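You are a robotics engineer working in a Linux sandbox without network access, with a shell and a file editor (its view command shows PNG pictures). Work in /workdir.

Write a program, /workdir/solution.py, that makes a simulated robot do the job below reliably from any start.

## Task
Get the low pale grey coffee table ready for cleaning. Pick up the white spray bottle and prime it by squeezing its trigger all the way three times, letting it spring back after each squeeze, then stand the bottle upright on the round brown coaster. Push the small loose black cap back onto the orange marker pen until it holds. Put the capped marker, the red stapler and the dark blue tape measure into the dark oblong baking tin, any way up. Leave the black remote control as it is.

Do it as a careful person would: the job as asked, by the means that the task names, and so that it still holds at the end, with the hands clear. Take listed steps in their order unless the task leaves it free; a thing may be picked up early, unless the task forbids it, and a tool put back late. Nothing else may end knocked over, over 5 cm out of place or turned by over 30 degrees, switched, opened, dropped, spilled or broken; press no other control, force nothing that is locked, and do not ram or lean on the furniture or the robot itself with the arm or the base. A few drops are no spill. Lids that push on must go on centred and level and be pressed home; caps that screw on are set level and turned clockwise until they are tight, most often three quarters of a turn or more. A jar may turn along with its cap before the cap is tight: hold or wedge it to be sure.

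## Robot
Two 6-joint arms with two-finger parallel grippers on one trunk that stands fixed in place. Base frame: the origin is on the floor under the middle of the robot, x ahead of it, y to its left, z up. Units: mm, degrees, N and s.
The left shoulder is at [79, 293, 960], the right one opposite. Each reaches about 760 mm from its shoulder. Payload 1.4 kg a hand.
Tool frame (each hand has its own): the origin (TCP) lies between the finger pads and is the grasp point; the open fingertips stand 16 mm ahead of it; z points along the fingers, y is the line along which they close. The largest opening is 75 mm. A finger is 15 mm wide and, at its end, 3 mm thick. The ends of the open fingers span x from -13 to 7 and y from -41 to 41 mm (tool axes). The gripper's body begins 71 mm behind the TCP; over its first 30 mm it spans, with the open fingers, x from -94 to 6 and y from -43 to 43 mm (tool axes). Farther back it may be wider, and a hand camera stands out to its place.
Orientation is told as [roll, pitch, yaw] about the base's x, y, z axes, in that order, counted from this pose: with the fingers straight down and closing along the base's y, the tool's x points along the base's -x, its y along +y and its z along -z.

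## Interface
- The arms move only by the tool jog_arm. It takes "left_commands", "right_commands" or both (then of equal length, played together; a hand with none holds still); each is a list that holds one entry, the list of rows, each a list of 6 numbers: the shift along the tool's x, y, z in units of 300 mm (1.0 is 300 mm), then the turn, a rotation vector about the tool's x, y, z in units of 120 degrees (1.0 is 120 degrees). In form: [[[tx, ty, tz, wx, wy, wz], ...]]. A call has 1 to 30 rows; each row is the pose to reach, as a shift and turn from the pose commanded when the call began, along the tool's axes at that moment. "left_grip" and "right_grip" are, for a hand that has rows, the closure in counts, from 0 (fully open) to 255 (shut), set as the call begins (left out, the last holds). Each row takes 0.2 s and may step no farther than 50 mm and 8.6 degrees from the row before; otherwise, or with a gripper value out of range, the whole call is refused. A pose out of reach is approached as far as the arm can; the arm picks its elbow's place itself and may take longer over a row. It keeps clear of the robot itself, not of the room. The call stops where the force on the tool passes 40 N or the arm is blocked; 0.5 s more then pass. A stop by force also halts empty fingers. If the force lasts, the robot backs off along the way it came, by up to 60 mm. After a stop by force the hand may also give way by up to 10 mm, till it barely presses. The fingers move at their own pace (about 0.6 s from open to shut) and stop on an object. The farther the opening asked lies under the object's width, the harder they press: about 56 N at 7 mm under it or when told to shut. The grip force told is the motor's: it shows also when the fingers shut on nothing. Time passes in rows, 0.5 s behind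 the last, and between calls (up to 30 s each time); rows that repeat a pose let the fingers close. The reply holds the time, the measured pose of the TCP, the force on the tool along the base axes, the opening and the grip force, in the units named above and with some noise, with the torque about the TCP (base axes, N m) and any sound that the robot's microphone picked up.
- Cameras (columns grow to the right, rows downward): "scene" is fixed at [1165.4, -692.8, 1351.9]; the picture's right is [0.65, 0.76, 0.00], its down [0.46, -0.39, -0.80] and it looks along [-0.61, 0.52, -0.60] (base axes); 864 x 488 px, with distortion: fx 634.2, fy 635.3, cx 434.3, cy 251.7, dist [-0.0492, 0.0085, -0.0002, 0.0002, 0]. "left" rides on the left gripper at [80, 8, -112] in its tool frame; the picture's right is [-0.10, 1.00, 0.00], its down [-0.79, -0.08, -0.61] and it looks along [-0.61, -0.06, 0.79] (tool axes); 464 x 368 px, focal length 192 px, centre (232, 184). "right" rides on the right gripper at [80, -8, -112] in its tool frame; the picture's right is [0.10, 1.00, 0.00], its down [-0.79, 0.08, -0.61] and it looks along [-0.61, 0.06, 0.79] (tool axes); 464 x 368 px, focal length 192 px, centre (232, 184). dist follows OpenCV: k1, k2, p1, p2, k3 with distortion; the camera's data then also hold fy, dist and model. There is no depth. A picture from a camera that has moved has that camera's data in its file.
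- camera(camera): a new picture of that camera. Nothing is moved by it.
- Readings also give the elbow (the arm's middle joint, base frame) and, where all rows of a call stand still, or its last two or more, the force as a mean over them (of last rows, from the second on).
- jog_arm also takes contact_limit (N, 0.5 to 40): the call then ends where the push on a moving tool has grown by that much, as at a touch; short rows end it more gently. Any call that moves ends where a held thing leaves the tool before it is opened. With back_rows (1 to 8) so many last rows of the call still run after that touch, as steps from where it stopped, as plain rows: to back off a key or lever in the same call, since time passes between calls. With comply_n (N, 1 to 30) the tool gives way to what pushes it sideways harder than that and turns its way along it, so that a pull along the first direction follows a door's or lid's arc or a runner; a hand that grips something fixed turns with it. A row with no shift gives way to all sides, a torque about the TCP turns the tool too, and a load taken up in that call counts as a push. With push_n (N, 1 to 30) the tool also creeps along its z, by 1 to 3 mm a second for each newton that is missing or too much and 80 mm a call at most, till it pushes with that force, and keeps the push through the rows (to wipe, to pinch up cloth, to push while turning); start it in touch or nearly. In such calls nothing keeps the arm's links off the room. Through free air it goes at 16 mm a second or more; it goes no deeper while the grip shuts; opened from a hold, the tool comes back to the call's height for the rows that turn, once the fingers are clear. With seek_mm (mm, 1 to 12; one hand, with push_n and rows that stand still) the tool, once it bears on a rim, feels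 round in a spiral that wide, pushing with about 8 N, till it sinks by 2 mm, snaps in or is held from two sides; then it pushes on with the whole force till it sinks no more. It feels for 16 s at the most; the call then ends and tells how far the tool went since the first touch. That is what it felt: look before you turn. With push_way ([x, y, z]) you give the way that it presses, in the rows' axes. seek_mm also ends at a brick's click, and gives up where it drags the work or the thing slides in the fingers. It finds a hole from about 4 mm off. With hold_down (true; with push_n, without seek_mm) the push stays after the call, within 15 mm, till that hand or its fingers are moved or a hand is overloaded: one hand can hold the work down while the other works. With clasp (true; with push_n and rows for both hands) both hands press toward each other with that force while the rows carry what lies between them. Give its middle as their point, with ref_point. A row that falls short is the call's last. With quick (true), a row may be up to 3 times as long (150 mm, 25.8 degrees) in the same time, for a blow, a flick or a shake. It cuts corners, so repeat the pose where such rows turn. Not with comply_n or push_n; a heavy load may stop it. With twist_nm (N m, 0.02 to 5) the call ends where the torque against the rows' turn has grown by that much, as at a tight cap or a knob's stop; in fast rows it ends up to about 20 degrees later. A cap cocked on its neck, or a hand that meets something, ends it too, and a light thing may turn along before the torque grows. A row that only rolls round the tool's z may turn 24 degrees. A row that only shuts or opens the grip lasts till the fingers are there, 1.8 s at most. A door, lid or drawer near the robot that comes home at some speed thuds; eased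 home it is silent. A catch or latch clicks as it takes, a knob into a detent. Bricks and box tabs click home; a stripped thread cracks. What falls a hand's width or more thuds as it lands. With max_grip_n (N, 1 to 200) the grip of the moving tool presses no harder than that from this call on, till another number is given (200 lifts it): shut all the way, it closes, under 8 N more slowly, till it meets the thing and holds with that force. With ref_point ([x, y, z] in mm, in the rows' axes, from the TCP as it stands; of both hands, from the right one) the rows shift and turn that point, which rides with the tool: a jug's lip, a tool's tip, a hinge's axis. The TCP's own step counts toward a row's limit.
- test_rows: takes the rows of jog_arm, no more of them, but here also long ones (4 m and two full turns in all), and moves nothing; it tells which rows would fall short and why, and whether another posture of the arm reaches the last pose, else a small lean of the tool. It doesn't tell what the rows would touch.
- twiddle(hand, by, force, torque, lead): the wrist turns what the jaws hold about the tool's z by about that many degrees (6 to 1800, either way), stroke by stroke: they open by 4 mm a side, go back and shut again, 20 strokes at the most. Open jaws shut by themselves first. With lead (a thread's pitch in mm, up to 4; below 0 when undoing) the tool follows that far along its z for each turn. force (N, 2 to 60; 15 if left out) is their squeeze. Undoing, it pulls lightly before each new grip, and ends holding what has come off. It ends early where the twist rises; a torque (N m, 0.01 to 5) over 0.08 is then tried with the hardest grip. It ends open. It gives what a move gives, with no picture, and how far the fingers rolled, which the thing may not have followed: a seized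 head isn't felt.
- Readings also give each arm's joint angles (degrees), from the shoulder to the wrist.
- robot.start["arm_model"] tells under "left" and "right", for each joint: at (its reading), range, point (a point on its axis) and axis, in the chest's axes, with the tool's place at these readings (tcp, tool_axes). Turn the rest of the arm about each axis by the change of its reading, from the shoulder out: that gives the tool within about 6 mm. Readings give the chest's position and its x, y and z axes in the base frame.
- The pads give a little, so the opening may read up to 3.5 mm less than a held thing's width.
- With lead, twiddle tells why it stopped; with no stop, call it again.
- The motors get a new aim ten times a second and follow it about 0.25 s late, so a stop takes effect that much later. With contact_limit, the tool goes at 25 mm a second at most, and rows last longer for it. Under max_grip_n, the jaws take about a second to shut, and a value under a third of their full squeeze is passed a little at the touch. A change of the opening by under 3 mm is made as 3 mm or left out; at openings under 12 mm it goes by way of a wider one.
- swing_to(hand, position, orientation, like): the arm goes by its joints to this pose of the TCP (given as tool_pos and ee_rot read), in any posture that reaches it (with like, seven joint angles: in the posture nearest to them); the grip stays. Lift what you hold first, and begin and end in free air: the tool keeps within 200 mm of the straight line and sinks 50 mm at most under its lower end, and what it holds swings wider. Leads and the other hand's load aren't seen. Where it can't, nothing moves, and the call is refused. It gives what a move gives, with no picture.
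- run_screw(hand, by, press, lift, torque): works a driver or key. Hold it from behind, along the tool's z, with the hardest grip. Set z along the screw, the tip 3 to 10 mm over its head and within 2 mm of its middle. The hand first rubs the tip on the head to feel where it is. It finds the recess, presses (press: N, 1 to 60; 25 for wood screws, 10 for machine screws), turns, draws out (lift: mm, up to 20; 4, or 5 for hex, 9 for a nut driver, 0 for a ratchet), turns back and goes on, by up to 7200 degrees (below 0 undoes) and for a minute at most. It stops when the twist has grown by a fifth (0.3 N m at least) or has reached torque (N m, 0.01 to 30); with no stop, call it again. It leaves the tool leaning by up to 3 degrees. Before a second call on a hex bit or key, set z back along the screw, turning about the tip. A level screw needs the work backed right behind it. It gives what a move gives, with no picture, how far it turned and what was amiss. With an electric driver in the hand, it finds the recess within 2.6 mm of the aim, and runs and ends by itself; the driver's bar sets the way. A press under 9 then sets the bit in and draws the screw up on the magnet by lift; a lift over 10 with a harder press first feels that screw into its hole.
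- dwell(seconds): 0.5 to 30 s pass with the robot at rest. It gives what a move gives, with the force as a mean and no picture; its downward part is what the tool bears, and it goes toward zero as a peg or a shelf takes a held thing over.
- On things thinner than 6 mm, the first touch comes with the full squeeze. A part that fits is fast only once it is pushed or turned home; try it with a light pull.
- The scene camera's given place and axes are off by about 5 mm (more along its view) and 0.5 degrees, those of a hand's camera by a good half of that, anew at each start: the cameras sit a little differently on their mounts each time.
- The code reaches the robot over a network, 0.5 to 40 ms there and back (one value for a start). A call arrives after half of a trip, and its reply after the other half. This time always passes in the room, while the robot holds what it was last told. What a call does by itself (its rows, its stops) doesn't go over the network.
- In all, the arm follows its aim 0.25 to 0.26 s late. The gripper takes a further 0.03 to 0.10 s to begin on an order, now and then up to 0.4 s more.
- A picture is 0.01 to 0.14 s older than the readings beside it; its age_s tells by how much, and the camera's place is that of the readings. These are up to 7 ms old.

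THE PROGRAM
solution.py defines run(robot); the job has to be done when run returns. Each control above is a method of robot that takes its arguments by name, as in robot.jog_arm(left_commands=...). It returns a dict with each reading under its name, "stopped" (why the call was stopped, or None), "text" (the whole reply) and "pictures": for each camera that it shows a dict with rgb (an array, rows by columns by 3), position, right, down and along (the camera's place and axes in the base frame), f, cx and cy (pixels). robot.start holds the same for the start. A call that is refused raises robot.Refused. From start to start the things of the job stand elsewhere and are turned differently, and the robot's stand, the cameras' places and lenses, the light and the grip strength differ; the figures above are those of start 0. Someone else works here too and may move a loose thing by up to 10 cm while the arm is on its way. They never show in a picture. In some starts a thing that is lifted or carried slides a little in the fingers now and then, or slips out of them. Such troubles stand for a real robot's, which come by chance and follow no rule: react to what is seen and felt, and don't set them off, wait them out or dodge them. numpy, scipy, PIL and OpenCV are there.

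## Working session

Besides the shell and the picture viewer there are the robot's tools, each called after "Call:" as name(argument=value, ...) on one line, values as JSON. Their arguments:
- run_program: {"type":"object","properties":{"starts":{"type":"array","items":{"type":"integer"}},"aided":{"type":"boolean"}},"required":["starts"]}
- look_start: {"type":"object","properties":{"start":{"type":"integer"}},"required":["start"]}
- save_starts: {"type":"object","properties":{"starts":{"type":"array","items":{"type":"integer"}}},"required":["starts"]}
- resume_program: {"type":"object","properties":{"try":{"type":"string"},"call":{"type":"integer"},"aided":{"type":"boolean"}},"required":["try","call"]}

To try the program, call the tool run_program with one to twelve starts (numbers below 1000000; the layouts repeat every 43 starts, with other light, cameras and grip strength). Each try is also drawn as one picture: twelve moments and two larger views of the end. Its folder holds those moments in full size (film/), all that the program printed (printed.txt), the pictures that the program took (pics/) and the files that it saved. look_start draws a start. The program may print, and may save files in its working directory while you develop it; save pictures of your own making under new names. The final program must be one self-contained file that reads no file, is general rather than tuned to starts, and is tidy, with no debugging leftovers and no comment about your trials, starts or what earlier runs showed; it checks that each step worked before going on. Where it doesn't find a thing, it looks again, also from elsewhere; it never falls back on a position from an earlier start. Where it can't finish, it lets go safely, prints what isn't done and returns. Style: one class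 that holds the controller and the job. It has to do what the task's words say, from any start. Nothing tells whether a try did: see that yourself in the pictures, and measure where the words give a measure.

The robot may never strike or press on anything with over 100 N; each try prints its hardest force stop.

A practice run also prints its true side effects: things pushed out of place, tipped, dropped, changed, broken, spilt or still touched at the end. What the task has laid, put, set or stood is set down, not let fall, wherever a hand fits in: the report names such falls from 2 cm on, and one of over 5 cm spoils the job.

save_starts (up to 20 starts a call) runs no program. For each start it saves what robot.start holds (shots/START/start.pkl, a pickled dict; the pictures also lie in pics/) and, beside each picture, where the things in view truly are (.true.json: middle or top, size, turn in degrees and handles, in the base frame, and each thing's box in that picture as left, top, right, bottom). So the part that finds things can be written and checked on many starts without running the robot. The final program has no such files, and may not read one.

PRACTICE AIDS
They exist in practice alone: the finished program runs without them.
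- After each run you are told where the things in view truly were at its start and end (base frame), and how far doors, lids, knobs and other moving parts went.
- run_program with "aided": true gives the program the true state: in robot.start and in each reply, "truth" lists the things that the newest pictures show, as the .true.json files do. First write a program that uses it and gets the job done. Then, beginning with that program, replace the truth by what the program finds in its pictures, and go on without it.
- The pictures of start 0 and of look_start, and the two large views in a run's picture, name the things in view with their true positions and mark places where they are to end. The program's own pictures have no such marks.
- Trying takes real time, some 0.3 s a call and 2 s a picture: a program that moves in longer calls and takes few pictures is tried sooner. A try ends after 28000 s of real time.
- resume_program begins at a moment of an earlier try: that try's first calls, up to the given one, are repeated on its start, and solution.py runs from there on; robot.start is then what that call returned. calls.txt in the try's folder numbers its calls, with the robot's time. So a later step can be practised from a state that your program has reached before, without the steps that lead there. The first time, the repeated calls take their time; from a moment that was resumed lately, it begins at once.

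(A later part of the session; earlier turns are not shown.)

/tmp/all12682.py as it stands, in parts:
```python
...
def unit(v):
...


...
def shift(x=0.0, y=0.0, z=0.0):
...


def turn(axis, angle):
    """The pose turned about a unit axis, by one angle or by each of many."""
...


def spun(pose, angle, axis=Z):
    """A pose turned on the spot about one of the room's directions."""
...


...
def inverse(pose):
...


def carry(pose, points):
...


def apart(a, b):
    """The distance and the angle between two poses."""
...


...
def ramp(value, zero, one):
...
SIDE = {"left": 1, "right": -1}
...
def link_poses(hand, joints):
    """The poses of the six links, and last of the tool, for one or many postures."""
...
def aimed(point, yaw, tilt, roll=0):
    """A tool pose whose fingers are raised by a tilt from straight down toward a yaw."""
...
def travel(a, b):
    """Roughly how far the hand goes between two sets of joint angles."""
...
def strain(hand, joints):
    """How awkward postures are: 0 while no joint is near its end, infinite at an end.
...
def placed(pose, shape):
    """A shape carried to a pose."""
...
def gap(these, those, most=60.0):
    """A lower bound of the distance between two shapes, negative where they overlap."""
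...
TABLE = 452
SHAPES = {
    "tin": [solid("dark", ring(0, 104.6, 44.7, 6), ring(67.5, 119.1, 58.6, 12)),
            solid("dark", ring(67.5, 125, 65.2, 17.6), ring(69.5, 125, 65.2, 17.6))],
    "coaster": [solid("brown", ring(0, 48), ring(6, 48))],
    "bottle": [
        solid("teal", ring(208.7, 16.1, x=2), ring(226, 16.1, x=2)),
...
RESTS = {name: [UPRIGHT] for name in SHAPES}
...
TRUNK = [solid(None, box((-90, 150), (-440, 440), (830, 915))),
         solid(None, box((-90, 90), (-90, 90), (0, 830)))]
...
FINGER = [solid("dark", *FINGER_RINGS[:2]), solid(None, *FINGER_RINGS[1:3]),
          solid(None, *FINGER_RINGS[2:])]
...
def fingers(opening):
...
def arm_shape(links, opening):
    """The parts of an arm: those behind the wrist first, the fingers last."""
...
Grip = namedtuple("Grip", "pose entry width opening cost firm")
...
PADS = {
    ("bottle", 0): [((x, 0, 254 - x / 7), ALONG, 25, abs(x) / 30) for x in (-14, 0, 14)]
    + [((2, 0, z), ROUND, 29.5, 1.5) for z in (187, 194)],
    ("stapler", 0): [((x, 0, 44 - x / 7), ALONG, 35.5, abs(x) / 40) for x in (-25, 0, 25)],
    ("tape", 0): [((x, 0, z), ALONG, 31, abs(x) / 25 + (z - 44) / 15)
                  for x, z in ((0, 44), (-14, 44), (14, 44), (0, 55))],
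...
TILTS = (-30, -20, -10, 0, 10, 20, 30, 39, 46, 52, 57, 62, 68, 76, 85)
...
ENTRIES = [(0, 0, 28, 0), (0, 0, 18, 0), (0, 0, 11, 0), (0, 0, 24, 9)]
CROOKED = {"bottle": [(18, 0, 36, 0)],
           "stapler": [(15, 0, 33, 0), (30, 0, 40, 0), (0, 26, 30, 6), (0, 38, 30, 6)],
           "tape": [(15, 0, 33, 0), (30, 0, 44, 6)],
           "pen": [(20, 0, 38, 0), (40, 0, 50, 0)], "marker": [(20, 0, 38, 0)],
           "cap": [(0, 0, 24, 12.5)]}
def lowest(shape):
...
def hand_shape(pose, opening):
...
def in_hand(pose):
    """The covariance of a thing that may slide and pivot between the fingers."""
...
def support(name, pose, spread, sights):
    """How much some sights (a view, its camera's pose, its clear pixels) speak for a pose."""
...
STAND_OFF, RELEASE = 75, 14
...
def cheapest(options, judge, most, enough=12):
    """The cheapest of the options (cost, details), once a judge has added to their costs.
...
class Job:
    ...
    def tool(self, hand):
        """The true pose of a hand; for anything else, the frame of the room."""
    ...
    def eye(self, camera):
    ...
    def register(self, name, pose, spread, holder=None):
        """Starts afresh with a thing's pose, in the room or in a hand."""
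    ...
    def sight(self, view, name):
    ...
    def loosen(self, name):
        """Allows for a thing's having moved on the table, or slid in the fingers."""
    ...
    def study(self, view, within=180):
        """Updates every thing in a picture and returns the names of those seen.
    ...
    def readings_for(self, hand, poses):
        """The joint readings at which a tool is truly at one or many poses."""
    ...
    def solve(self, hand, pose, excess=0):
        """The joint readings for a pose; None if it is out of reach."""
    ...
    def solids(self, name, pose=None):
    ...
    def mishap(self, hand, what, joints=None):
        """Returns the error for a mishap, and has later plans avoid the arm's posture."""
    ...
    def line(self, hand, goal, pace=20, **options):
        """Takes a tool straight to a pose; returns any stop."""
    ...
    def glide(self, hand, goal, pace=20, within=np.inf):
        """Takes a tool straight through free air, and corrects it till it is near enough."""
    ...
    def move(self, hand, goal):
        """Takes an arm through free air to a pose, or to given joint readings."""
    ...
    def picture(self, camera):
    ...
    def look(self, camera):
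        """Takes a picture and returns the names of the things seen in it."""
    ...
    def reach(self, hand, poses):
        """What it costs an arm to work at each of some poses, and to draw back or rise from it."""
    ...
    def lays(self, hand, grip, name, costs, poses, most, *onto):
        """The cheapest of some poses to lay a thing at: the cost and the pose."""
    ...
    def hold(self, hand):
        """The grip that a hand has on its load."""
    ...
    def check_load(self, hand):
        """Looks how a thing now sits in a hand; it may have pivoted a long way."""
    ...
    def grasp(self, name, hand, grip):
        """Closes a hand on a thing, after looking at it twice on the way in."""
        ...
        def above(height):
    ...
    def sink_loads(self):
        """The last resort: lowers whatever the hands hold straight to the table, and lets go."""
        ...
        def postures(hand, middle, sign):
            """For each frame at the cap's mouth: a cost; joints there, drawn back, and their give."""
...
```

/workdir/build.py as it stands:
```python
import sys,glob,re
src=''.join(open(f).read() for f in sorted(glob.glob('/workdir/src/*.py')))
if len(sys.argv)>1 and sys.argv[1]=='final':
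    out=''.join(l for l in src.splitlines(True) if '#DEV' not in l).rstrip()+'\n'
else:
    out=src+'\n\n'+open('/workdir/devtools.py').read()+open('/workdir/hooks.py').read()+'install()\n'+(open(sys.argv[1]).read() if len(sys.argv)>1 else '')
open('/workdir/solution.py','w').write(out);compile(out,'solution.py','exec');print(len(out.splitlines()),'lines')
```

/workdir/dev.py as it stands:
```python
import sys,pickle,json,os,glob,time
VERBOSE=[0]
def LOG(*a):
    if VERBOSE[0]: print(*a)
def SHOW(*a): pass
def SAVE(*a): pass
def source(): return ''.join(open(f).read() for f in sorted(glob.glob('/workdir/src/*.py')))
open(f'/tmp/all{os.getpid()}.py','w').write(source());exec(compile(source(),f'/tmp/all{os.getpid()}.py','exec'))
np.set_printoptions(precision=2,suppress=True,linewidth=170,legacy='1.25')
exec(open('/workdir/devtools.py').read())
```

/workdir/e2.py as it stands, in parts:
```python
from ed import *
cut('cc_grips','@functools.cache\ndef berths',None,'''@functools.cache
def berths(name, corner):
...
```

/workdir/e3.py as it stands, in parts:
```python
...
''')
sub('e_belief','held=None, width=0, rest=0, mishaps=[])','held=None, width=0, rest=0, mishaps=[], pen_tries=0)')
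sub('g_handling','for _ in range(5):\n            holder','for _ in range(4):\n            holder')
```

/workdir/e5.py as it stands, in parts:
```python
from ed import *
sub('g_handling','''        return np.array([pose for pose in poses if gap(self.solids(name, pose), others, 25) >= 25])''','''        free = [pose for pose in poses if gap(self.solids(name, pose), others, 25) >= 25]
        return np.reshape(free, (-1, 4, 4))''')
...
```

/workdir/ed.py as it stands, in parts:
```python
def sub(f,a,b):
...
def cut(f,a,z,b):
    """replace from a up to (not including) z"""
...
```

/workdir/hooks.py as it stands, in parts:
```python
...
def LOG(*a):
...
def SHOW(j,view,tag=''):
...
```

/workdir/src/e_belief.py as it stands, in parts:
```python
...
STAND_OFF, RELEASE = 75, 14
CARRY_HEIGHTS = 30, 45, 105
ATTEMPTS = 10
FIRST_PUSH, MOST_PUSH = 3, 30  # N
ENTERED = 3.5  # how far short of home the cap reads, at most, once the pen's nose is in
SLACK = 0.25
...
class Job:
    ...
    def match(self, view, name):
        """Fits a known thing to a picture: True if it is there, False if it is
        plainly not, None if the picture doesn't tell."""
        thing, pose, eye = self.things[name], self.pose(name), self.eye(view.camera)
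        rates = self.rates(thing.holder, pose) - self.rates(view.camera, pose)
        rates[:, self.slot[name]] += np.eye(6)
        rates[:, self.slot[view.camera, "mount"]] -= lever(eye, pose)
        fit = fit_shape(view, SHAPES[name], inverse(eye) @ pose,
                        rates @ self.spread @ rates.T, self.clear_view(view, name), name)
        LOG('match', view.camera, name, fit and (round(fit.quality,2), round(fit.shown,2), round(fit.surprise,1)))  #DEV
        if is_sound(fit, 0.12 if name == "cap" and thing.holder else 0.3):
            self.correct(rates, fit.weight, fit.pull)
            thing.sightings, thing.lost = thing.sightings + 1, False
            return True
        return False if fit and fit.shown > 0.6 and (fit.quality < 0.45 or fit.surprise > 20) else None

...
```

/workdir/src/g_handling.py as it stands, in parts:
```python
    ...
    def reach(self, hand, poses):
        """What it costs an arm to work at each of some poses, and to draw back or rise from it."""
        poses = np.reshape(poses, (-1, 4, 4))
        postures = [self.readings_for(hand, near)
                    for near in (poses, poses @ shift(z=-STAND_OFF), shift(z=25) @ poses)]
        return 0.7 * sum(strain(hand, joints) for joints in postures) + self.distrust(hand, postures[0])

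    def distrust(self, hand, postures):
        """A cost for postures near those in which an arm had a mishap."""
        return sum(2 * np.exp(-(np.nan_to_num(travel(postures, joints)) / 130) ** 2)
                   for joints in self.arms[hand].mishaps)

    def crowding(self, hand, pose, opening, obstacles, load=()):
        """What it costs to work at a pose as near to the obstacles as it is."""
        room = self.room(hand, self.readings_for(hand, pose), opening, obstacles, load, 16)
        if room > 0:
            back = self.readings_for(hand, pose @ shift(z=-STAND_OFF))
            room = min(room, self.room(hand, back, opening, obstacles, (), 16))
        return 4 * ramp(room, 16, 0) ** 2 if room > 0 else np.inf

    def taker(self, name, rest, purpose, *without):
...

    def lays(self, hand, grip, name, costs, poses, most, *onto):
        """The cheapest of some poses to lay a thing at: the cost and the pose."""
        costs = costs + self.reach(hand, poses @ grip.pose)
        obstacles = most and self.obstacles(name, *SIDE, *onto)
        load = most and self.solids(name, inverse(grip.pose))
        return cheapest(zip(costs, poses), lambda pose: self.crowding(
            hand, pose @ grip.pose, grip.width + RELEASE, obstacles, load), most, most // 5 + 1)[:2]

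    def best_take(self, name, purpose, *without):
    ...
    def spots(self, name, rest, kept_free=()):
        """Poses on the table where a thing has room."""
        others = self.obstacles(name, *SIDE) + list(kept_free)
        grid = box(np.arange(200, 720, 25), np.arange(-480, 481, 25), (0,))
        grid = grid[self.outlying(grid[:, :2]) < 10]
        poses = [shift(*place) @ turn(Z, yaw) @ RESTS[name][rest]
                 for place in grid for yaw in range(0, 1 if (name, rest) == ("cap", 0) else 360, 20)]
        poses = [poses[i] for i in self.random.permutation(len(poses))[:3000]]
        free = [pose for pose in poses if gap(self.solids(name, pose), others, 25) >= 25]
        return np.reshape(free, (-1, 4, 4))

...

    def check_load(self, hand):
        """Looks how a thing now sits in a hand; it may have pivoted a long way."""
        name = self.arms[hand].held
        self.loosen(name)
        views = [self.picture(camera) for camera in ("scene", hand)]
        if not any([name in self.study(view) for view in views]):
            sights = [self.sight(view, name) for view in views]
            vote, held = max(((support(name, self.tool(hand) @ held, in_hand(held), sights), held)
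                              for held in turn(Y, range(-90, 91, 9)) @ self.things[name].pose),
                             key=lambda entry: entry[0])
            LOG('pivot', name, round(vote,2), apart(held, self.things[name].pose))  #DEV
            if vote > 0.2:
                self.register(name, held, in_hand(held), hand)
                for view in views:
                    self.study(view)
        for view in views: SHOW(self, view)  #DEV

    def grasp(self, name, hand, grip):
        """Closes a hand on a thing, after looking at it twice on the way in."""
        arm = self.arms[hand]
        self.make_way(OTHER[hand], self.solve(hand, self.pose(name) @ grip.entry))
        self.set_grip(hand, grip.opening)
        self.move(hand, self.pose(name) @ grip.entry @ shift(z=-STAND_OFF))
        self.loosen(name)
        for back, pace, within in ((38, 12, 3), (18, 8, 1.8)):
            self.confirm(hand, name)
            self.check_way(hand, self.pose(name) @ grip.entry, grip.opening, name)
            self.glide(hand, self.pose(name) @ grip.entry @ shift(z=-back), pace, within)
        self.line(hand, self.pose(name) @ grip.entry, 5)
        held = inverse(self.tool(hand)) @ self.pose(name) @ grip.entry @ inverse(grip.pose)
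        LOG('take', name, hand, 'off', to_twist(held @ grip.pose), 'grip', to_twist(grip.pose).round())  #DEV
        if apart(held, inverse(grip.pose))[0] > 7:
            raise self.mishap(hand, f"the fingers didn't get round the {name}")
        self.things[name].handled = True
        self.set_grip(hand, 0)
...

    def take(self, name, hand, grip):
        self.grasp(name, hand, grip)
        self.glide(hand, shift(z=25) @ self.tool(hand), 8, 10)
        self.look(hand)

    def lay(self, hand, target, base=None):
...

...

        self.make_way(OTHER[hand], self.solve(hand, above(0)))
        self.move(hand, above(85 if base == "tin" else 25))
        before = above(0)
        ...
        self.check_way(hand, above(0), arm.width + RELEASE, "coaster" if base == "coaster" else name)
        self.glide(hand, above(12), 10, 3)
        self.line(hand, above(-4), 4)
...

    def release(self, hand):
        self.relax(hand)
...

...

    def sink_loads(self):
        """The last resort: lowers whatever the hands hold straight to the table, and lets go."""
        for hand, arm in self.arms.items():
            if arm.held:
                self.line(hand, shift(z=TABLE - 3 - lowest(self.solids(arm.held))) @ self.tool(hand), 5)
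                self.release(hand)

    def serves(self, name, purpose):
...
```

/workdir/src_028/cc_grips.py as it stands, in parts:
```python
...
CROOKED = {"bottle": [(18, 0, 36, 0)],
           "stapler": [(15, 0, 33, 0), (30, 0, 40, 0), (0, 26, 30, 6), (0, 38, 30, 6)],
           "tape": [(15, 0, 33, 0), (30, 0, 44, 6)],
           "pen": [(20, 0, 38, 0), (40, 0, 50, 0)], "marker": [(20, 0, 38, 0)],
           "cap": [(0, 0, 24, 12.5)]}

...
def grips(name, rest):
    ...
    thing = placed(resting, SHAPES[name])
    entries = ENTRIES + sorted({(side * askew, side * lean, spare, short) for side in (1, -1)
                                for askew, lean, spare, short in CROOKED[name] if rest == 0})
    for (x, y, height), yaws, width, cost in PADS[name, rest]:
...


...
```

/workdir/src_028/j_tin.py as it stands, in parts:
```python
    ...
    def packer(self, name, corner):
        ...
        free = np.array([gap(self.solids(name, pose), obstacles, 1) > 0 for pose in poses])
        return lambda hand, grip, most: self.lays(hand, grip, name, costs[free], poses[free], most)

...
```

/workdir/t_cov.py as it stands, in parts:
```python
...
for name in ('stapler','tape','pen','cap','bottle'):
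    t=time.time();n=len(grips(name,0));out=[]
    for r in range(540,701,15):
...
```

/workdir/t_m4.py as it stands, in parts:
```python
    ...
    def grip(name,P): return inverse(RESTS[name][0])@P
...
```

```bash
cd /workdir && cat > cov1.py <<'E'
CROOKED["stapler"]=[(15, 0, 33, 0), (30, 0, 40, 0), (42, 0, 40, 6), (0, 26, 30, 6), (0, 38, 30, 6), (14, 32, 40, 6), (28, 26, 40, 6)]
CROOKED["tape"]=[(15, 0, 33, 0), (30, 0, 44, 6), (0, 26, 30, 6), (0, 38, 30, 6)]
CROOKED["pen"]=[(20, 0, 38, 0), (40, 0, 50, 0), (58, 0, 61, 0)]
import inspect
@functools.cache
def grips(name, rest):
    resting, found = RESTS[name][rest], []
    thing = placed(resting, SHAPES[name])
    entries = ENTRIES + sorted({(a * askew, b * lean, spare, short) for a in (1, -1) for b in (1,-1)
                                for askew, lean, spare, short in CROOKED[name] if rest == 0})
    for (x, y, height), yaws, width, cost in PADS[name, rest]:
        for yaw, tilt, (askew, lean, spare, short) in itertools.product(yaws, TILTS, entries):
            if short and height < 20:
                continue
            pose = aimed((x, y, TABLE + height + abs(lean) / 13), yaw, tilt)
            pose = spun(pose, lean, turn(Z, yaw)[:3, 0]) @ shift(z=-short)
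            pose[2, 3] += max(0, TABLE + 1.5 - lowest(placed(pose, FINGER)))
            entry, opening = spun(pose, askew), min(width + spare, 75)
            hands = [hand_shape(entry @ shift(z=-back), opening) for back in (0, 25)]
            hands.append(hand_shape(pose, width + 8))
            if (lowest(hands[0][:4]) > TABLE + 6 and lowest(hands[0]) > TABLE + 1
                    and all(gap(hand, thing, 2) > 1.5 for hand in hands)):
                awkward = ((tilt / 60) ** 2 + max(0, 28 - spare) / 14
                           + (abs(askew) + abs(lean)) / 10 + short / 4)
                found.append(Grip(inverse(resting) @ pose, inverse(resting) @ entry, width, opening,
                                  cost + awkward, not lean and abs(askew) < 25 and short < 10))
    return found
E
sed -i 's/n=len(grips(name,0))/n=len(G["grips"](name,0))/; s/,.cap.,.bottle.):/):/' t_cov.py; OMP_NUM_THREADS=1 timeout 550 python t_cov.py cov1.py 2>&1 | tail -3 | cut -c1-600
```

```text
stapler 538 3 [(540, 1.0), (555, 1.0), (570, 1.0), (585, 1.0), (600, 0.93), (615, 0.6), (630, 0.4), (645, 0.13), (660, 0.0), (675, 0.0), (690, 0.0)]
tape 770 3 [(540, 1.0), (555, 1.0), (570, 0.87), (585, 0.87), (600, 0.73), (615, 0.6), (630, 0.47), (645, 0.0), (660, 0.0), (675, 0.0), (690, 0.0)]
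pen 796 2 [(540, 1.0), (555, 1.0), (570, 1.0), (585, 0.73), (600, 0.53), (615, 0.23), (630, 0.03), (645, 0.0), (660, 0.0), (675, 0.0), (690, 0.0)]
```

```bash
cd /workdir && sed -i 's|hands.append(hand_shape(pose, width + 8))|hands.append(hand_shape(pose, width + 8 + abs(lean) / 2))|' cov1.py && sed -i 's/(0, 26, 30, 6), (0, 38, 30, 6)/(0, 26, 40, 6), (0, 38, 40, 6)/' cov1.py && OMP_NUM_THREADS=1 timeout 550 python t_cov.py cov1.py 2>&1 | tail -3 | cut -c1-600; grep -h "take stapler" runs/0*start3/log.txt runs/0*start13/log.txt | cut -c1-150; grep -h -A1 "take stapler" runs/0*start3/log.txt | grep width
```

```text
stapler 1348 4 [(540, 1.0), (555, 1.0), (570, 1.0), (585, 1.0), (600, 1.0), (615, 1.0), (630, 0.8), (645, 0.27), (660, 0.0), (675, 0.0), (690, 0.0)]
tape 978 3 [(540, 1.0), (555, 1.0), (570, 1.0), (585, 1.0), (600, 1.0), (615, 0.87), (630, 0.47), (645, 0.0), (660, 0.0), (675, 0.0), (690, 0.0)]
pen 796 2 [(540, 1.0), (555, 1.0), (570, 1.0), (585, 0.73), (600, 0.53), (615, 0.23), (630, 0.03), (645, 0.0), (660, 0.0), (675, 0.0), (690, 0.0)]
 539.7 take stapler left off [ 0.05 -0.01 -0.02  0.75  0.16  0.38] grip [-142.    0.    0.   25.   -4.   48.]
 591.0 take stapler left off [ 0.17  0.11  0.15 -0.7  -1.42  1.1 ] grip [  0. 127. 127.  57.  -2.  22.]
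1892.6 take stapler left off [-0.4  -0.09 -0.3  -1.24 -0.27  0.58] grip [-142.    0.    0.   25.   -4.   48.]
1930.0 take stapler right off [ 0.38  0.07  0.2   3.07 -1.51 -0.06] grip [-166.    0.   70.    0.    0.   44.]
1123.8 take stapler left off [-0.25 -0.17  0.04  1.03  0.77 -0.11] grip [  0. 160.   0.   0.   0.  44.]
1167.1 take stapler right off [-0.23 -0.14  0.09  1.03  1.17 -0.09] grip [  0. 160.   0.   0.   0.  44.]
 376.2 take stapler left off [0.01 0.2  0.11 0.62 1.22 0.59] grip [  0. 128.   0. -32.   0.  53.]
 540.9 width 33.8 35.5 51.3
 592.6 width 47.0 44 50.5
1894.0 width 33.8 35.5 50.6
1931.7 width 35.4 35.5 50.6
```

```bash
cd /workdir && cat ed.py && cat > e1.py <<'E'
from ed import *
sub('cc_grips','''           "stapler": [(15, 0, 33, 0), (30, 0, 40, 0), (0, 26, 30, 6), (0, 38, 30, 6)],
           "tape": [(15, 0, 33, 0), (30, 0, 44, 6)],
           "pen": [(20, 0, 38, 0), (40, 0, 50, 0)], "marker": [(20, 0, 38, 0)],
           "cap": [(0, 0, 24, 12.5)]}''','''           "stapler": [(15, 0, 33, 0), (30, 0, 40, 0), (42, 0, 40, 6), (0, 26, 40, 6),
                       (0, 38, 40, 6), (14, 32, 40, 6), (28, 26, 40, 6)],
           "tape": [(15, 0, 33, 0), (30, 0, 44, 6), (0, 26, 40, 6), (0, 38, 40, 6)],
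           "pen": [(20, 0, 38, 0), (40, 0, 50, 0), (58, 0, 61, 0)],
           "marker": [(20, 0, 38, 0)],
           "cap": [(0, 0, 24, 12.5)]}''')
sub('cc_grips','''    entries = ENTRIES + sorted({(side * askew, side * lean, spare, short) for side in (1, -1)
                                for askew, lean, spare, short in CROOKED[name] if rest == 0})''','''    entries = ENTRIES + sorted({
        entry for askew, lean, spare, short in CROOKED[name] if rest == 0
        for entry in itertools.product((askew, -askew), (lean, -lean), [spare], [short])})''')
sub('cc_grips','hands.append(hand_shape(pose, width + 8))','hands.append(hand_shape(pose, width + 8 + abs(lean) / 2))')

# tin seen edge-on, and partly hidden
sub('e_belief','''        thing, pose, eye = self.things[name], self.pose(name), self.eye(view.camera)
        rates = self.rates(thing''','''        thing, pose, eye = self.things[name], self.pose(name), self.eye(view.camera)
        if name == "tin" and unit(eye[:3, 3] - carry(pose, 69 * Z))[2] < 0.3:
            return None  # Its mouth is seen edge-on.
        rates = self.rates(thing''')
sub('e_belief','''        return False if fit and fit.shown > 0.6 and (fit.quality < 0.45 or fit.surprise > 20) else None''',
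'''        if fit and fit.shown > (0.35 if name == "tin" else 0.6):
            if fit.quality < 0.45 * ramp(fit.shown, 0.15, 0.6) or fit.surprise > 20:
                return False
        return None''')

sub('g_handling','''        return 0.7 * sum(strain(hand, joints) for joints in postures) + self.distrust(hand, postures[0])

    def distrust(self, hand, postures):
        """A cost for postures near those in which an arm had a mishap."""
        return sum(2 * np.exp(-(np.nan_to_num(travel(postures, joints)) / 130) ** 2)
                   for joints in self.arms[hand].mishaps)

    def crowding(self, hand, pose, opening, obstacles, load=()):
        """What it costs to work at a pose as near to the obstacles as it is."""
        room = self.room(hand, self.readings_for(hand, pose), opening, obstacles, load, 16)
        if room > 0:
            back = self.readings_for(hand, pose @ shift(z=-STAND_OFF))
            room = min(room, self.room(hand, back, opening, obstacles, (), 16))
        return 4 * ramp(room, 16, 0) ** 2 if room > 0 else np.inf
''','''        return 0.7 * sum(strain(hand, joints) for joints in postures) + self.distrust(hand, *postures)

    def distrust(self, hand, *postures):
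        """A cost for work that takes an arm near postures in which it had a mishap."""
        ways = [np.nan_to_num(np.min([travel(near, joints) for near in postures], axis=0))
                for joints in self.arms[hand].mishaps]
        return sum(2 * np.exp(-(way / 130) ** 2) + 4 * np.exp(-(way / 40) ** 2) for way in ways)

    def crowding(self, hand, pose, opening, obstacles, load=(), rise=0):
        """What it costs to work at a pose as near to the obstacles as it is. The hand
        also has to draw back from there, and to rise by some way with its load."""
        stops = [(pose, load), *((pose @ shift(z=-STAND_OFF * share), ()) for share in (1, 0.5)),
                 *((shift(z=height) @ pose, load) for height in range(rise, 0, -40))]
        room = np.inf
        for near, carried in stops:
            joints = self.solve(hand, near, 2)
            if joints is None:
                return np.inf
            room = min(room, self.room(hand, joints, opening, obstacles, carried, 16),
                       gap(arm_shape(link_poses(hand, joints), opening)[1:], TRUNK, 24) - 8)
            if room <= 0:
                return np.inf
        return 4 * ramp(room, 16, 0) ** 2
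''')
sub('g_handling','''    def lays(self, hand, grip, name, costs, poses, most, *onto):
        """The cheapest of some poses to lay a thing at: the cost and the pose."""
        costs = costs + self.reach(hand, poses @ grip.pose)
        obstacles = most and self.obstacles(name, *SIDE, *onto)
        load = most and self.solids(name, inverse(grip.pose))
        return cheapest(zip(costs, poses), lambda pose: self.crowding(
            hand, pose @ grip.pose, grip.width + RELEASE, obstacles, load), most, most // 5 + 1)[:2]
''','''    def lays(self, hand, grip, name, costs, poses, most, base=None):
        """The cheapest of some poses to lay a thing at: the cost and the pose."""
        costs = costs + self.reach(hand, poses @ grip.pose)
        obstacles = most and self.obstacles(name, *SIDE, "coaster" if base == "coaster" else name)
        load = most and self.solids(name, inverse(grip.pose))
        return cheapest(zip(costs, poses), lambda pose: self.crowding(
            hand, pose @ grip.pose, grip.width + RELEASE, obstacles, load, DESCENTS[base][0]),
            most, most // 5 + 1)[:2]
''')
sub('j_tin','self.lays(hand, grip, name, costs[free], poses[free], most)','self.lays(hand, grip, name, costs[free], poses[free], most, "tin")')
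sub('e_belief','CARRY_HEIGHTS = 30, 45, 105\n','''CARRY_HEIGHTS = 30, 45, 105
# For each base: from how high a thing is set down on it, and from how high without a check.
DESCENTS = {None: (25, 12), "coaster": (25, 12), "tin": (85, 26)}
''')
sub('g_handling','self.move(hand, above(85 if base == "tin" else 25))','self.move(hand, above(DESCENTS[base][0]))')
sub('g_handling','self.glide(hand, above(12), 10, 3)','self.glide(hand, above(DESCENTS[base][1]), 10, 3)')
sub('g_handling','''        others = self.obstacles(name, *SIDE) + list(kept_free)
''','''        others = self.obstacles(name, *SIDE) + list(kept_free)
        if "tin" in self.things:
            others += placed(self.pose("tin"), SHAPES["tin"])
''')
cut('g_handling','    def check_load(self, hand):','    def grasp(','''    def check_load(self, hand):
        """Looks how a thing now sits in a hand; it may have slid or pivoted a long way."""
        name = self.arms[hand].held
        self.loosen(name)
        views = [self.picture(camera) for camera in ("scene", hand)]
        if not any([name in self.study(view) for view in views]):
            sights, pads = [self.sight(view, name) for view in views], fingers(self.opening(hand) - 8)
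            guesses = [held for slide in (0, 10, 20) for held in
                       shift(z=slide) @ turn(Y, range(-90, 91, 9)) @ self.things[name].pose
                       if not slide or gap(self.solids(name, held), pads, 1) < 0]
            votes = [support(name, self.tool(hand) @ held, in_hand(held), sights) for held in guesses]
            held = guesses[np.argmax(votes)]
            LOG('pivot', name, round(max(votes),2), apart(held, self.things[name].pose))  #DEV
            if max(votes) > 0.15:
                self.register(name, held, in_hand(held), hand)
                for view in views:
                    self.study(view)
        for view in views: SHOW(self, view)  #DEV

''')
sub('g_handling','''        self.grasp(name, hand, grip)
        self.glide(hand, shift(z=25) @ self.tool(hand), 8, 10)
        self.look(hand)
''','''        """Lifts a thing a little. One that slides far in the fingers is set down again."""
        self.grasp(name, hand, grip)
        self.glide(hand, shift(z=25) @ self.tool(hand), 8, 10)
        if name not in self.look(hand) and name != "cap":
            before = self.hold(hand).pose
            self.check_load(hand)
            if apart(before, self.hold(hand).pose)[0] > 12:
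                self.sink(hand)
                raise RuntimeError(f"the {name} slid in the fingers")
''')
sub('g_handling','''    def sink_loads(self):
        """The last resort: lowers whatever the hands hold straight to the table, and lets go."""
        for hand, arm in self.arms.items():
            if arm.held:
                self.line(hand, shift(z=TABLE - 3 - lowest(self.solids(arm.held))) @ self.tool(hand), 5)
                self.release(hand)
''','''    def sink_loads(self):
        """The last resort to get the hands empty."""
        for hand, arm in self.arms.items():
            if arm.held:
                self.sink(hand)
''')
sub('g_handling','''    def release(self, hand):''','''    def sink(self, hand):
        """Lowers a held thing straight to the table, and lets go."""
        height = lowest(self.solids(self.arms[hand].held)) - TABLE
        self.line(hand, shift(z=-height - 3) @ self.tool(hand), 5)
        self.release(hand)

    def release(self, hand):''')
E
cp -r src src_030 && python e1.py && python build.py && grep -n "self.lays(" src/* | cut -c1-170
```

```text
def sub(f,a,b):
    f='/workdir/src/'+f.removesuffix('.py')+'.py';s=open(f).read();assert s.count(a)==1,(f,s.count(a),a);open(f,'w').write(s.replace(a,b))
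def cut(f,a,z,b):
    """replace from a up to (not including) z"""
    f='/workdir/src/'+f.removesuffix('.py')+'.py';s=open(f).read();assert s.count(a)==1,(f,s.count(a),a);i=s.index(a);k=len(s) if z is None else s.index(z,i+1);open(f,'w').write(s[:i]+b+s[k:])
2366 lines
src/g_handling.py:97:                return retake(i) + self.lays(hand, grip, name, 0, pose[None], 1)[0]
src/g_handling.py:232:        cost, pose = self.lays(hand, self.hold(hand), arm.held, costs, spots, 100)
src/h_bottle.py:5:        return self.lays(hand, grip, "bottle", 0, self.pose("coaster") @ shift(z=6) @ YAWS, most, "coaster")
src/j_tin.py:8:        return lambda hand, grip, most: self.lays(hand, grip, name, costs[free], poses[free], most, "tin")
```

```bash
cd /workdir && python - <<'E'
from ed import *
sub('g_handling','range(rise, 0, -40)','range(rise, 10, -40)')
E
python build.py; for r in runs/030*; do echo "== $r"; grep -E "TROUBLE|seat|line up|pull|snap" $r/log.txt | cut -c1-70 | awk '{$1="";printf "%s |",$0} END{print ""}' | sed 's/line up True/LU/g; s/\[(.[^|]*|/|/g' | cut -c1-700; done
```

```text
2366 lines
== runs/030_start0
 LU 2.1 59.5 | LU 2.2 37.6 | LU 1.1 26.8 | seat 0 [1.3 7.6] | seat 1 [2.4 7.3] | seat 2 [ 3.8 -1.3] | SOUND heard: snap | pull -1.4 [4.3 1.8] | TROUBLE the stapler slipped from the fingers | TROUBLE the stapler slipped from the fingers | TROUBLE the arm met something |
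== runs/030_start1
 LU 7.7 57.8 | LU 0.8 35.7 | LU 2.7 26.5 | LU 1.6 25.3 | seat 0 [ 5.5 -2.4] | SOUND heard: snap | pull -2.2 [7.5 2.4] | TROUBLE the stapler has been moved |
== runs/030_start10
 line up False 6.6 60.4 | line up False 1.8 39.6 | line up False 1.0 39.4 | TROUBLE the pen doesn't show in front of the cap | LU 2.3 65.2 | LU 1.6 35.3 | LU 1.1 26.2 | seat 0 [3.5 8.5] | seat 1 [ 3.1 -0.9] | SOUND heard: snap | pull -1.8 [6.4 2.4] |
== runs/030_start13
 TROUBLE the arm can't follow its path | LU 6.6 59.2 | line up False 0.4 37.5 | LU 1.3 39.8 | LU 2.9 26.6 | LU 2.4 23.0 | LU 1.8 24.8 | LU 0.8 23.8 | seat 0 [2.8 0.3] | SOUND heard: snap | pull -1.2 [2.7 1.1] |
== runs/030_start17
 TROUBLE the pen sits badly in the fingers | LU 8.8 57.2 | LU 1.9 36.6 | LU 2.7 26.6 | LU 0.8 24.8 | seat 0 [ 4.5 12.2] | seat 1 [ 7.1 -4.9] | LU 3.0 35.3 | LU 3.5 37.4 | LU 3.1 26.5 | LU 0.9 24.5 | seat 0 [ 1.8 14.4] | seat 1 [6.3 6.6] | seat 2 [ 7.8 -2.7] | LU 4.6 31.1 | LU 5.5 35.8 | LU 2.3 30.4 | LU 3.3 23.6 | LU 3.5 22.5 | LU 3.0 23.6 | LU 3.6 24.4 | seat 0 [1.4 6.7] | seat 1 [ 3.6 -2.7] | SOUND heard: snap | pull -3.4 [ 3.3 -0.7] | TROUBLE the stapler slipped from the fingers |
== runs/030_start2
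 LU 5.4 55.6 | LU 1.7 38.3 | LU 0.6 26.1 | seat 0 [0.9 0.5] | SOUND heard: snap | pull -0.3 [1.7 2.1] |
== runs/030_start3
 LU 5.8 59.2 | LU 8.5 43.9 | LU 2.8 26.7 | LU 3.6 23.7 | LU 1.7 23.9 | LU 1.1 23.6 | seat 0 [3.6 9.3] | seat 1 [ 12.7 -10. ] | LU 16.8 33.6 | LU 5.0 36.5 | LU 4.8 27.3 | LU 4.1 24.1 | LU 2.5 25.0 | LU 1.5 24.1 | seat 0 [1.6 9.1] | seat 1 [ 5.8 -10.2] | LU 12.4 30.2 | LU 1.3 39.8 | LU 9.2 26.7 | LU 4.6 24.2 | LU 2.4 24.5 | LU 0.9 23.9 | seat 0 [ 2.6 -1.1] | SOUND heard: snap | pull -0.4 [1.6 2.2] | TROUBLE the stapler has been moved | TROUBLE no way to get hold of the stapler | TROUBLE no way to get hold of the stapler | TROUBLE no way to get hold of the stapler | TROUBLE no way to get hold of the stapler | TROUBLE no way to get hold of the stapler | TROUBLE no way to get hold of the stapler 
== runs/030_start4
 LU 6.7 64.0 | LU 0.5 35.5 | LU 0.3 25.4 | seat 0 [1.1 2. ] | SOUND heard: snap | pull 1.6 [5.3 4.5] |
== runs/030_start5
 TROUBLE the tin was not where it had been | TROUBLE the tin was not where it had been | TROUBLE the hand has no room | TROUBLE the arm can't follow its path | TROUBLE the arm can't follow its path | TROUBLE the arm can't follow its path | TROUBLE the arm can't follow its path | TROUBLE the arm can't follow its path | TROUBLE the arm can't follow its path | TROUBLE the arm can't follow its path | TROUBLE the pen has no cap on | TROUBLE the pen has no cap on | TROUBLE the pen has no cap on | TROUBLE the pen has no cap on | TROUBLE the pen has no cap on | TROUBLE the pen has no cap on | TROUBLE the pen has no cap on | TROUBLE the pen has no cap on | TROUBLE the pen has no cap on | TROUBLE the 
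== runs/030_start6
 TROUBLE the arm met something | LU 5.6 60.8 | LU 3.7 37.3 | LU 2.7 26.0 | LU 1.5 24.8 | seat 0 [3.2 0.1] | SOUND heard: snap | pull -1.9 [3.7 2.4] |
```

```bash
cd /workdir && cat t_job.py | head -60; (OMP_NUM_THREADS=1 timeout 560 python t_job.py 1 0 1 2 3 4 5 6 7 8 9 10 11 12 13 14 > d1.txt 2>&1 &  OMP_NUM_THREADS=1 timeout 560 python t_job.py 1 15 16 17 18 19 20 21 22 23 24 25 26 27 28 29 > d2.txt 2>&1; wait); cut -c1-220 d1.txt d2.txt
```

```text
from off import *
import sys,multiprocessing,io,contextlib
spy();G=Job.route.__closure__[0].cell_contents.__globals__
def one(a):
    n,seed=a;L=[];G['LOG']=globals()['LOG']=lambda *a:L.append(a);sys.modules['off'].LOG=G['LOG'];G['CHECK']=lambda *a:0;G['traceback']=__import__('traceback')
    j=world(n);r=np.random.default_rng(seed*100+n)
    j.error[j.slot['trunk']]=r.normal(0,[.3,.4,1.5,7,7,3])+[0,-1.2,0,0,0,-5]
    for h in SIDE: j.error[j.slot[h,'offset']]=r.normal(0,[1.8,.7,1,2.3,1.6,2.8]);j.arms[h].command=tool_at(h,parked(h));j.arms[h].adrift=False
    j.robot=d=Dry(j);d.w=50;j.reply=dict(j.reply,text='',stopped=None)
    j.look=lambda c:set(j.things);j.check_load=lambda h:0;j.sight_tip=lambda c:True;y0=j.pose('pen')[1,3];fl=n in(3,13);j.field=ConvexHull([*(j.pose(k)[:2,3] for k in j.things),*box((360 if fl else j.pose('pen')[0,3]-130,560),(max(y0-230,-310),310),(0,))[:,:2]]).equations;j.survey=lambda:0
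    take,sg=j.take,j.set_grip
    def take2(name,hand,grip): d.w=grip.width;take(name,hand,grip);d.w=50
    def sg2(hand,o,*a): sg(hand,o if o else d.w)
    j.take,j.set_grip=take2,sg2
    def ph(a,b): j.line(b,j.in_line(0,j.tool(b)));return True
    j.press_home=ph
    if PRE: PRE(j,r)
    t=time.time()
    with contextlib.redirect_stdout(io.StringIO()) as o: j.run()
    tk=' '.join(l[1][:3]+l[2][0].upper() for l in L if l[0]=='take');tr=list(dict.fromkeys(str(l[1])+'@'+'>'.join(f for f,_ in l[2][-4:]) for l in L if l[0]=='TROUBLE'))
    np_=[l for l in L if l[0]=='NOPATH'][:1]
    return f"{n:2d} {time.time()-t:3.0f}s {tk} {'' if 'is done' in o.getvalue() else o.getvalue().splitlines()[-1][:90]} {tr[:3] or ''} {np_ or ''}"
PRE=None
if __name__=='__main__':
    os.chdir('/tmp');seed=int(sys.argv[1]);ns=list(map(int,sys.argv[2:])) or range(30)
    with multiprocessing.Pool(2) as p:
        for s in p.imap(one,[(n,seed) for n in ns]): print(s,flush=True)
 0  69s botL penR capL staR tapL   
 1  75s botL penR capL marL staR tapL   
 2  54s botL penR capL marL staL tapL   
 3 149s botL capL capL penL capR marR staL staR tapR   
 4 191s botL botL penR capL marL staR staL tapL   
 5  71s botL penR penL capR staR tapL   
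 6 102s botL penR capL marL staR staL tapL   
 7  63s botL penR capL marL staR tapL   
 8  46s botL penR capL staR tapL   
 9  81s botL penR capL marL staR tapL   
10  91s botL penR capL marL staR tapL   
15 114s botL penR capL marL staR tapL   
16  54s botL penR capL staR tapL   
17  30s botR penR capL staR tapL   
18  77s botL penR capL marL staR staL tapL   
19  71s botL penR capL staR tapL   
20  92s botR penR penL capR marR staR tapR   
21 191s botL botR penR capL staR tapL   
22  54s botL penR capL staR tapL   
23  49s botL penR capL staR tapL   
24 109s botR penR penL capR marL staR tapL   
25  63s botR penR capL staR tapL   
26 118s botR penR penL capR marR staR tapR   
```

```bash
cd /workdir && grep -vE " (match|seek) " runs/030_start6/log.txt | grep -B8 -A3 "TROUBLE" | cut -c1-230; grep -vE " (match|seek) " runs/030_start13/log.txt | grep -B6 -A2 "TROUBLE" | cut -c1-330;  grep -vE " (match|seek) " runs/030_start17/log.txt | grep -B14 -A3 "TROUBLE the pen" | cut -c1-200
```

```text
  32.7 PIC 9 right
  32.7 sightings {'bottle': 6, 'stapler': 5, 'pen': 9, 'coaster': 9, 'tin': 9, 'tape': 3, 'remote': 6, 'cap': 8}
  36.5 CHECKPOINT primebottle call 41
  36.5 ready bottle 4.08
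  64.1 PIC 10 left
  66.0 glide left 6.8 1.2
  67.2 glide left 9.7 1.6
  68.6 glide left 16.3 1.7
  68.6 TROUBLE the arm met something [('prime_bottle', 1825), ('fetch', 1730), ('take', 1622), ('grasp', 1605), ('glide', 1167)]
  70.8 nib 0.16 0.35
  70.8 PIC 11 scene
  70.8 ready bottle 5.08
 217.3 glide left 1.7 0.7
 217.3 PIC 37 left
 218.9 glide left 2.7 0.2
 220.1 glide left 3.9 0.8
 221.6 glide left 1.3 0.2
 221.6 left hand would fall short: row 7, 8 (row 7: joint 2 at its end (1 is at the shoulder); short by 4.0 mm and 0.0 degrees; no clear posture reaches the last pose from here)
 221.6 TROUBLE the arm can't follow its path [('cap_pen', 2092), ('fetch_pen_and_cap', 1900), ('fetch', 1730), ('take', 1622), ('grasp', 1606), ('line', 1155), ('drive', 1142), ('send', 1113)]
 223.8 PIC 38 scene
 223.8 ready cap 5.18
 195.1 width 12.9 13.6 50.8
 197.2 glide left 3.2 0.5
 197.2 PIC 37 left
 197.2 ready cap 0.25
 206.4 PIC 38 right
 206.4 nib 0.02 0.35
 206.4 PIC 39 scene
 208.7 glide right 2.0 0.6
 208.7 PIC 40 right
 210.3 glide right 0.6 0.4
 212.1 take cap right off [-0.18 -0.02  0.11  0.68  0.44 -0.47] grip [-110.  110.   30.    0.    0.   10.]
 213.2 width 13.3 14 51.6
 215.1 glide right 2.6 0.4
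 215.1 PIC 41 right
 215.1 TROUBLE the pen sits badly in the fingers [('cap_pen', 2092), ('fetch_pen_and_cap', 1902)]
 217.3 nib 0.06 0.35
 217.3 PIC 42 scene
 217.3 relay pen 1.95
```

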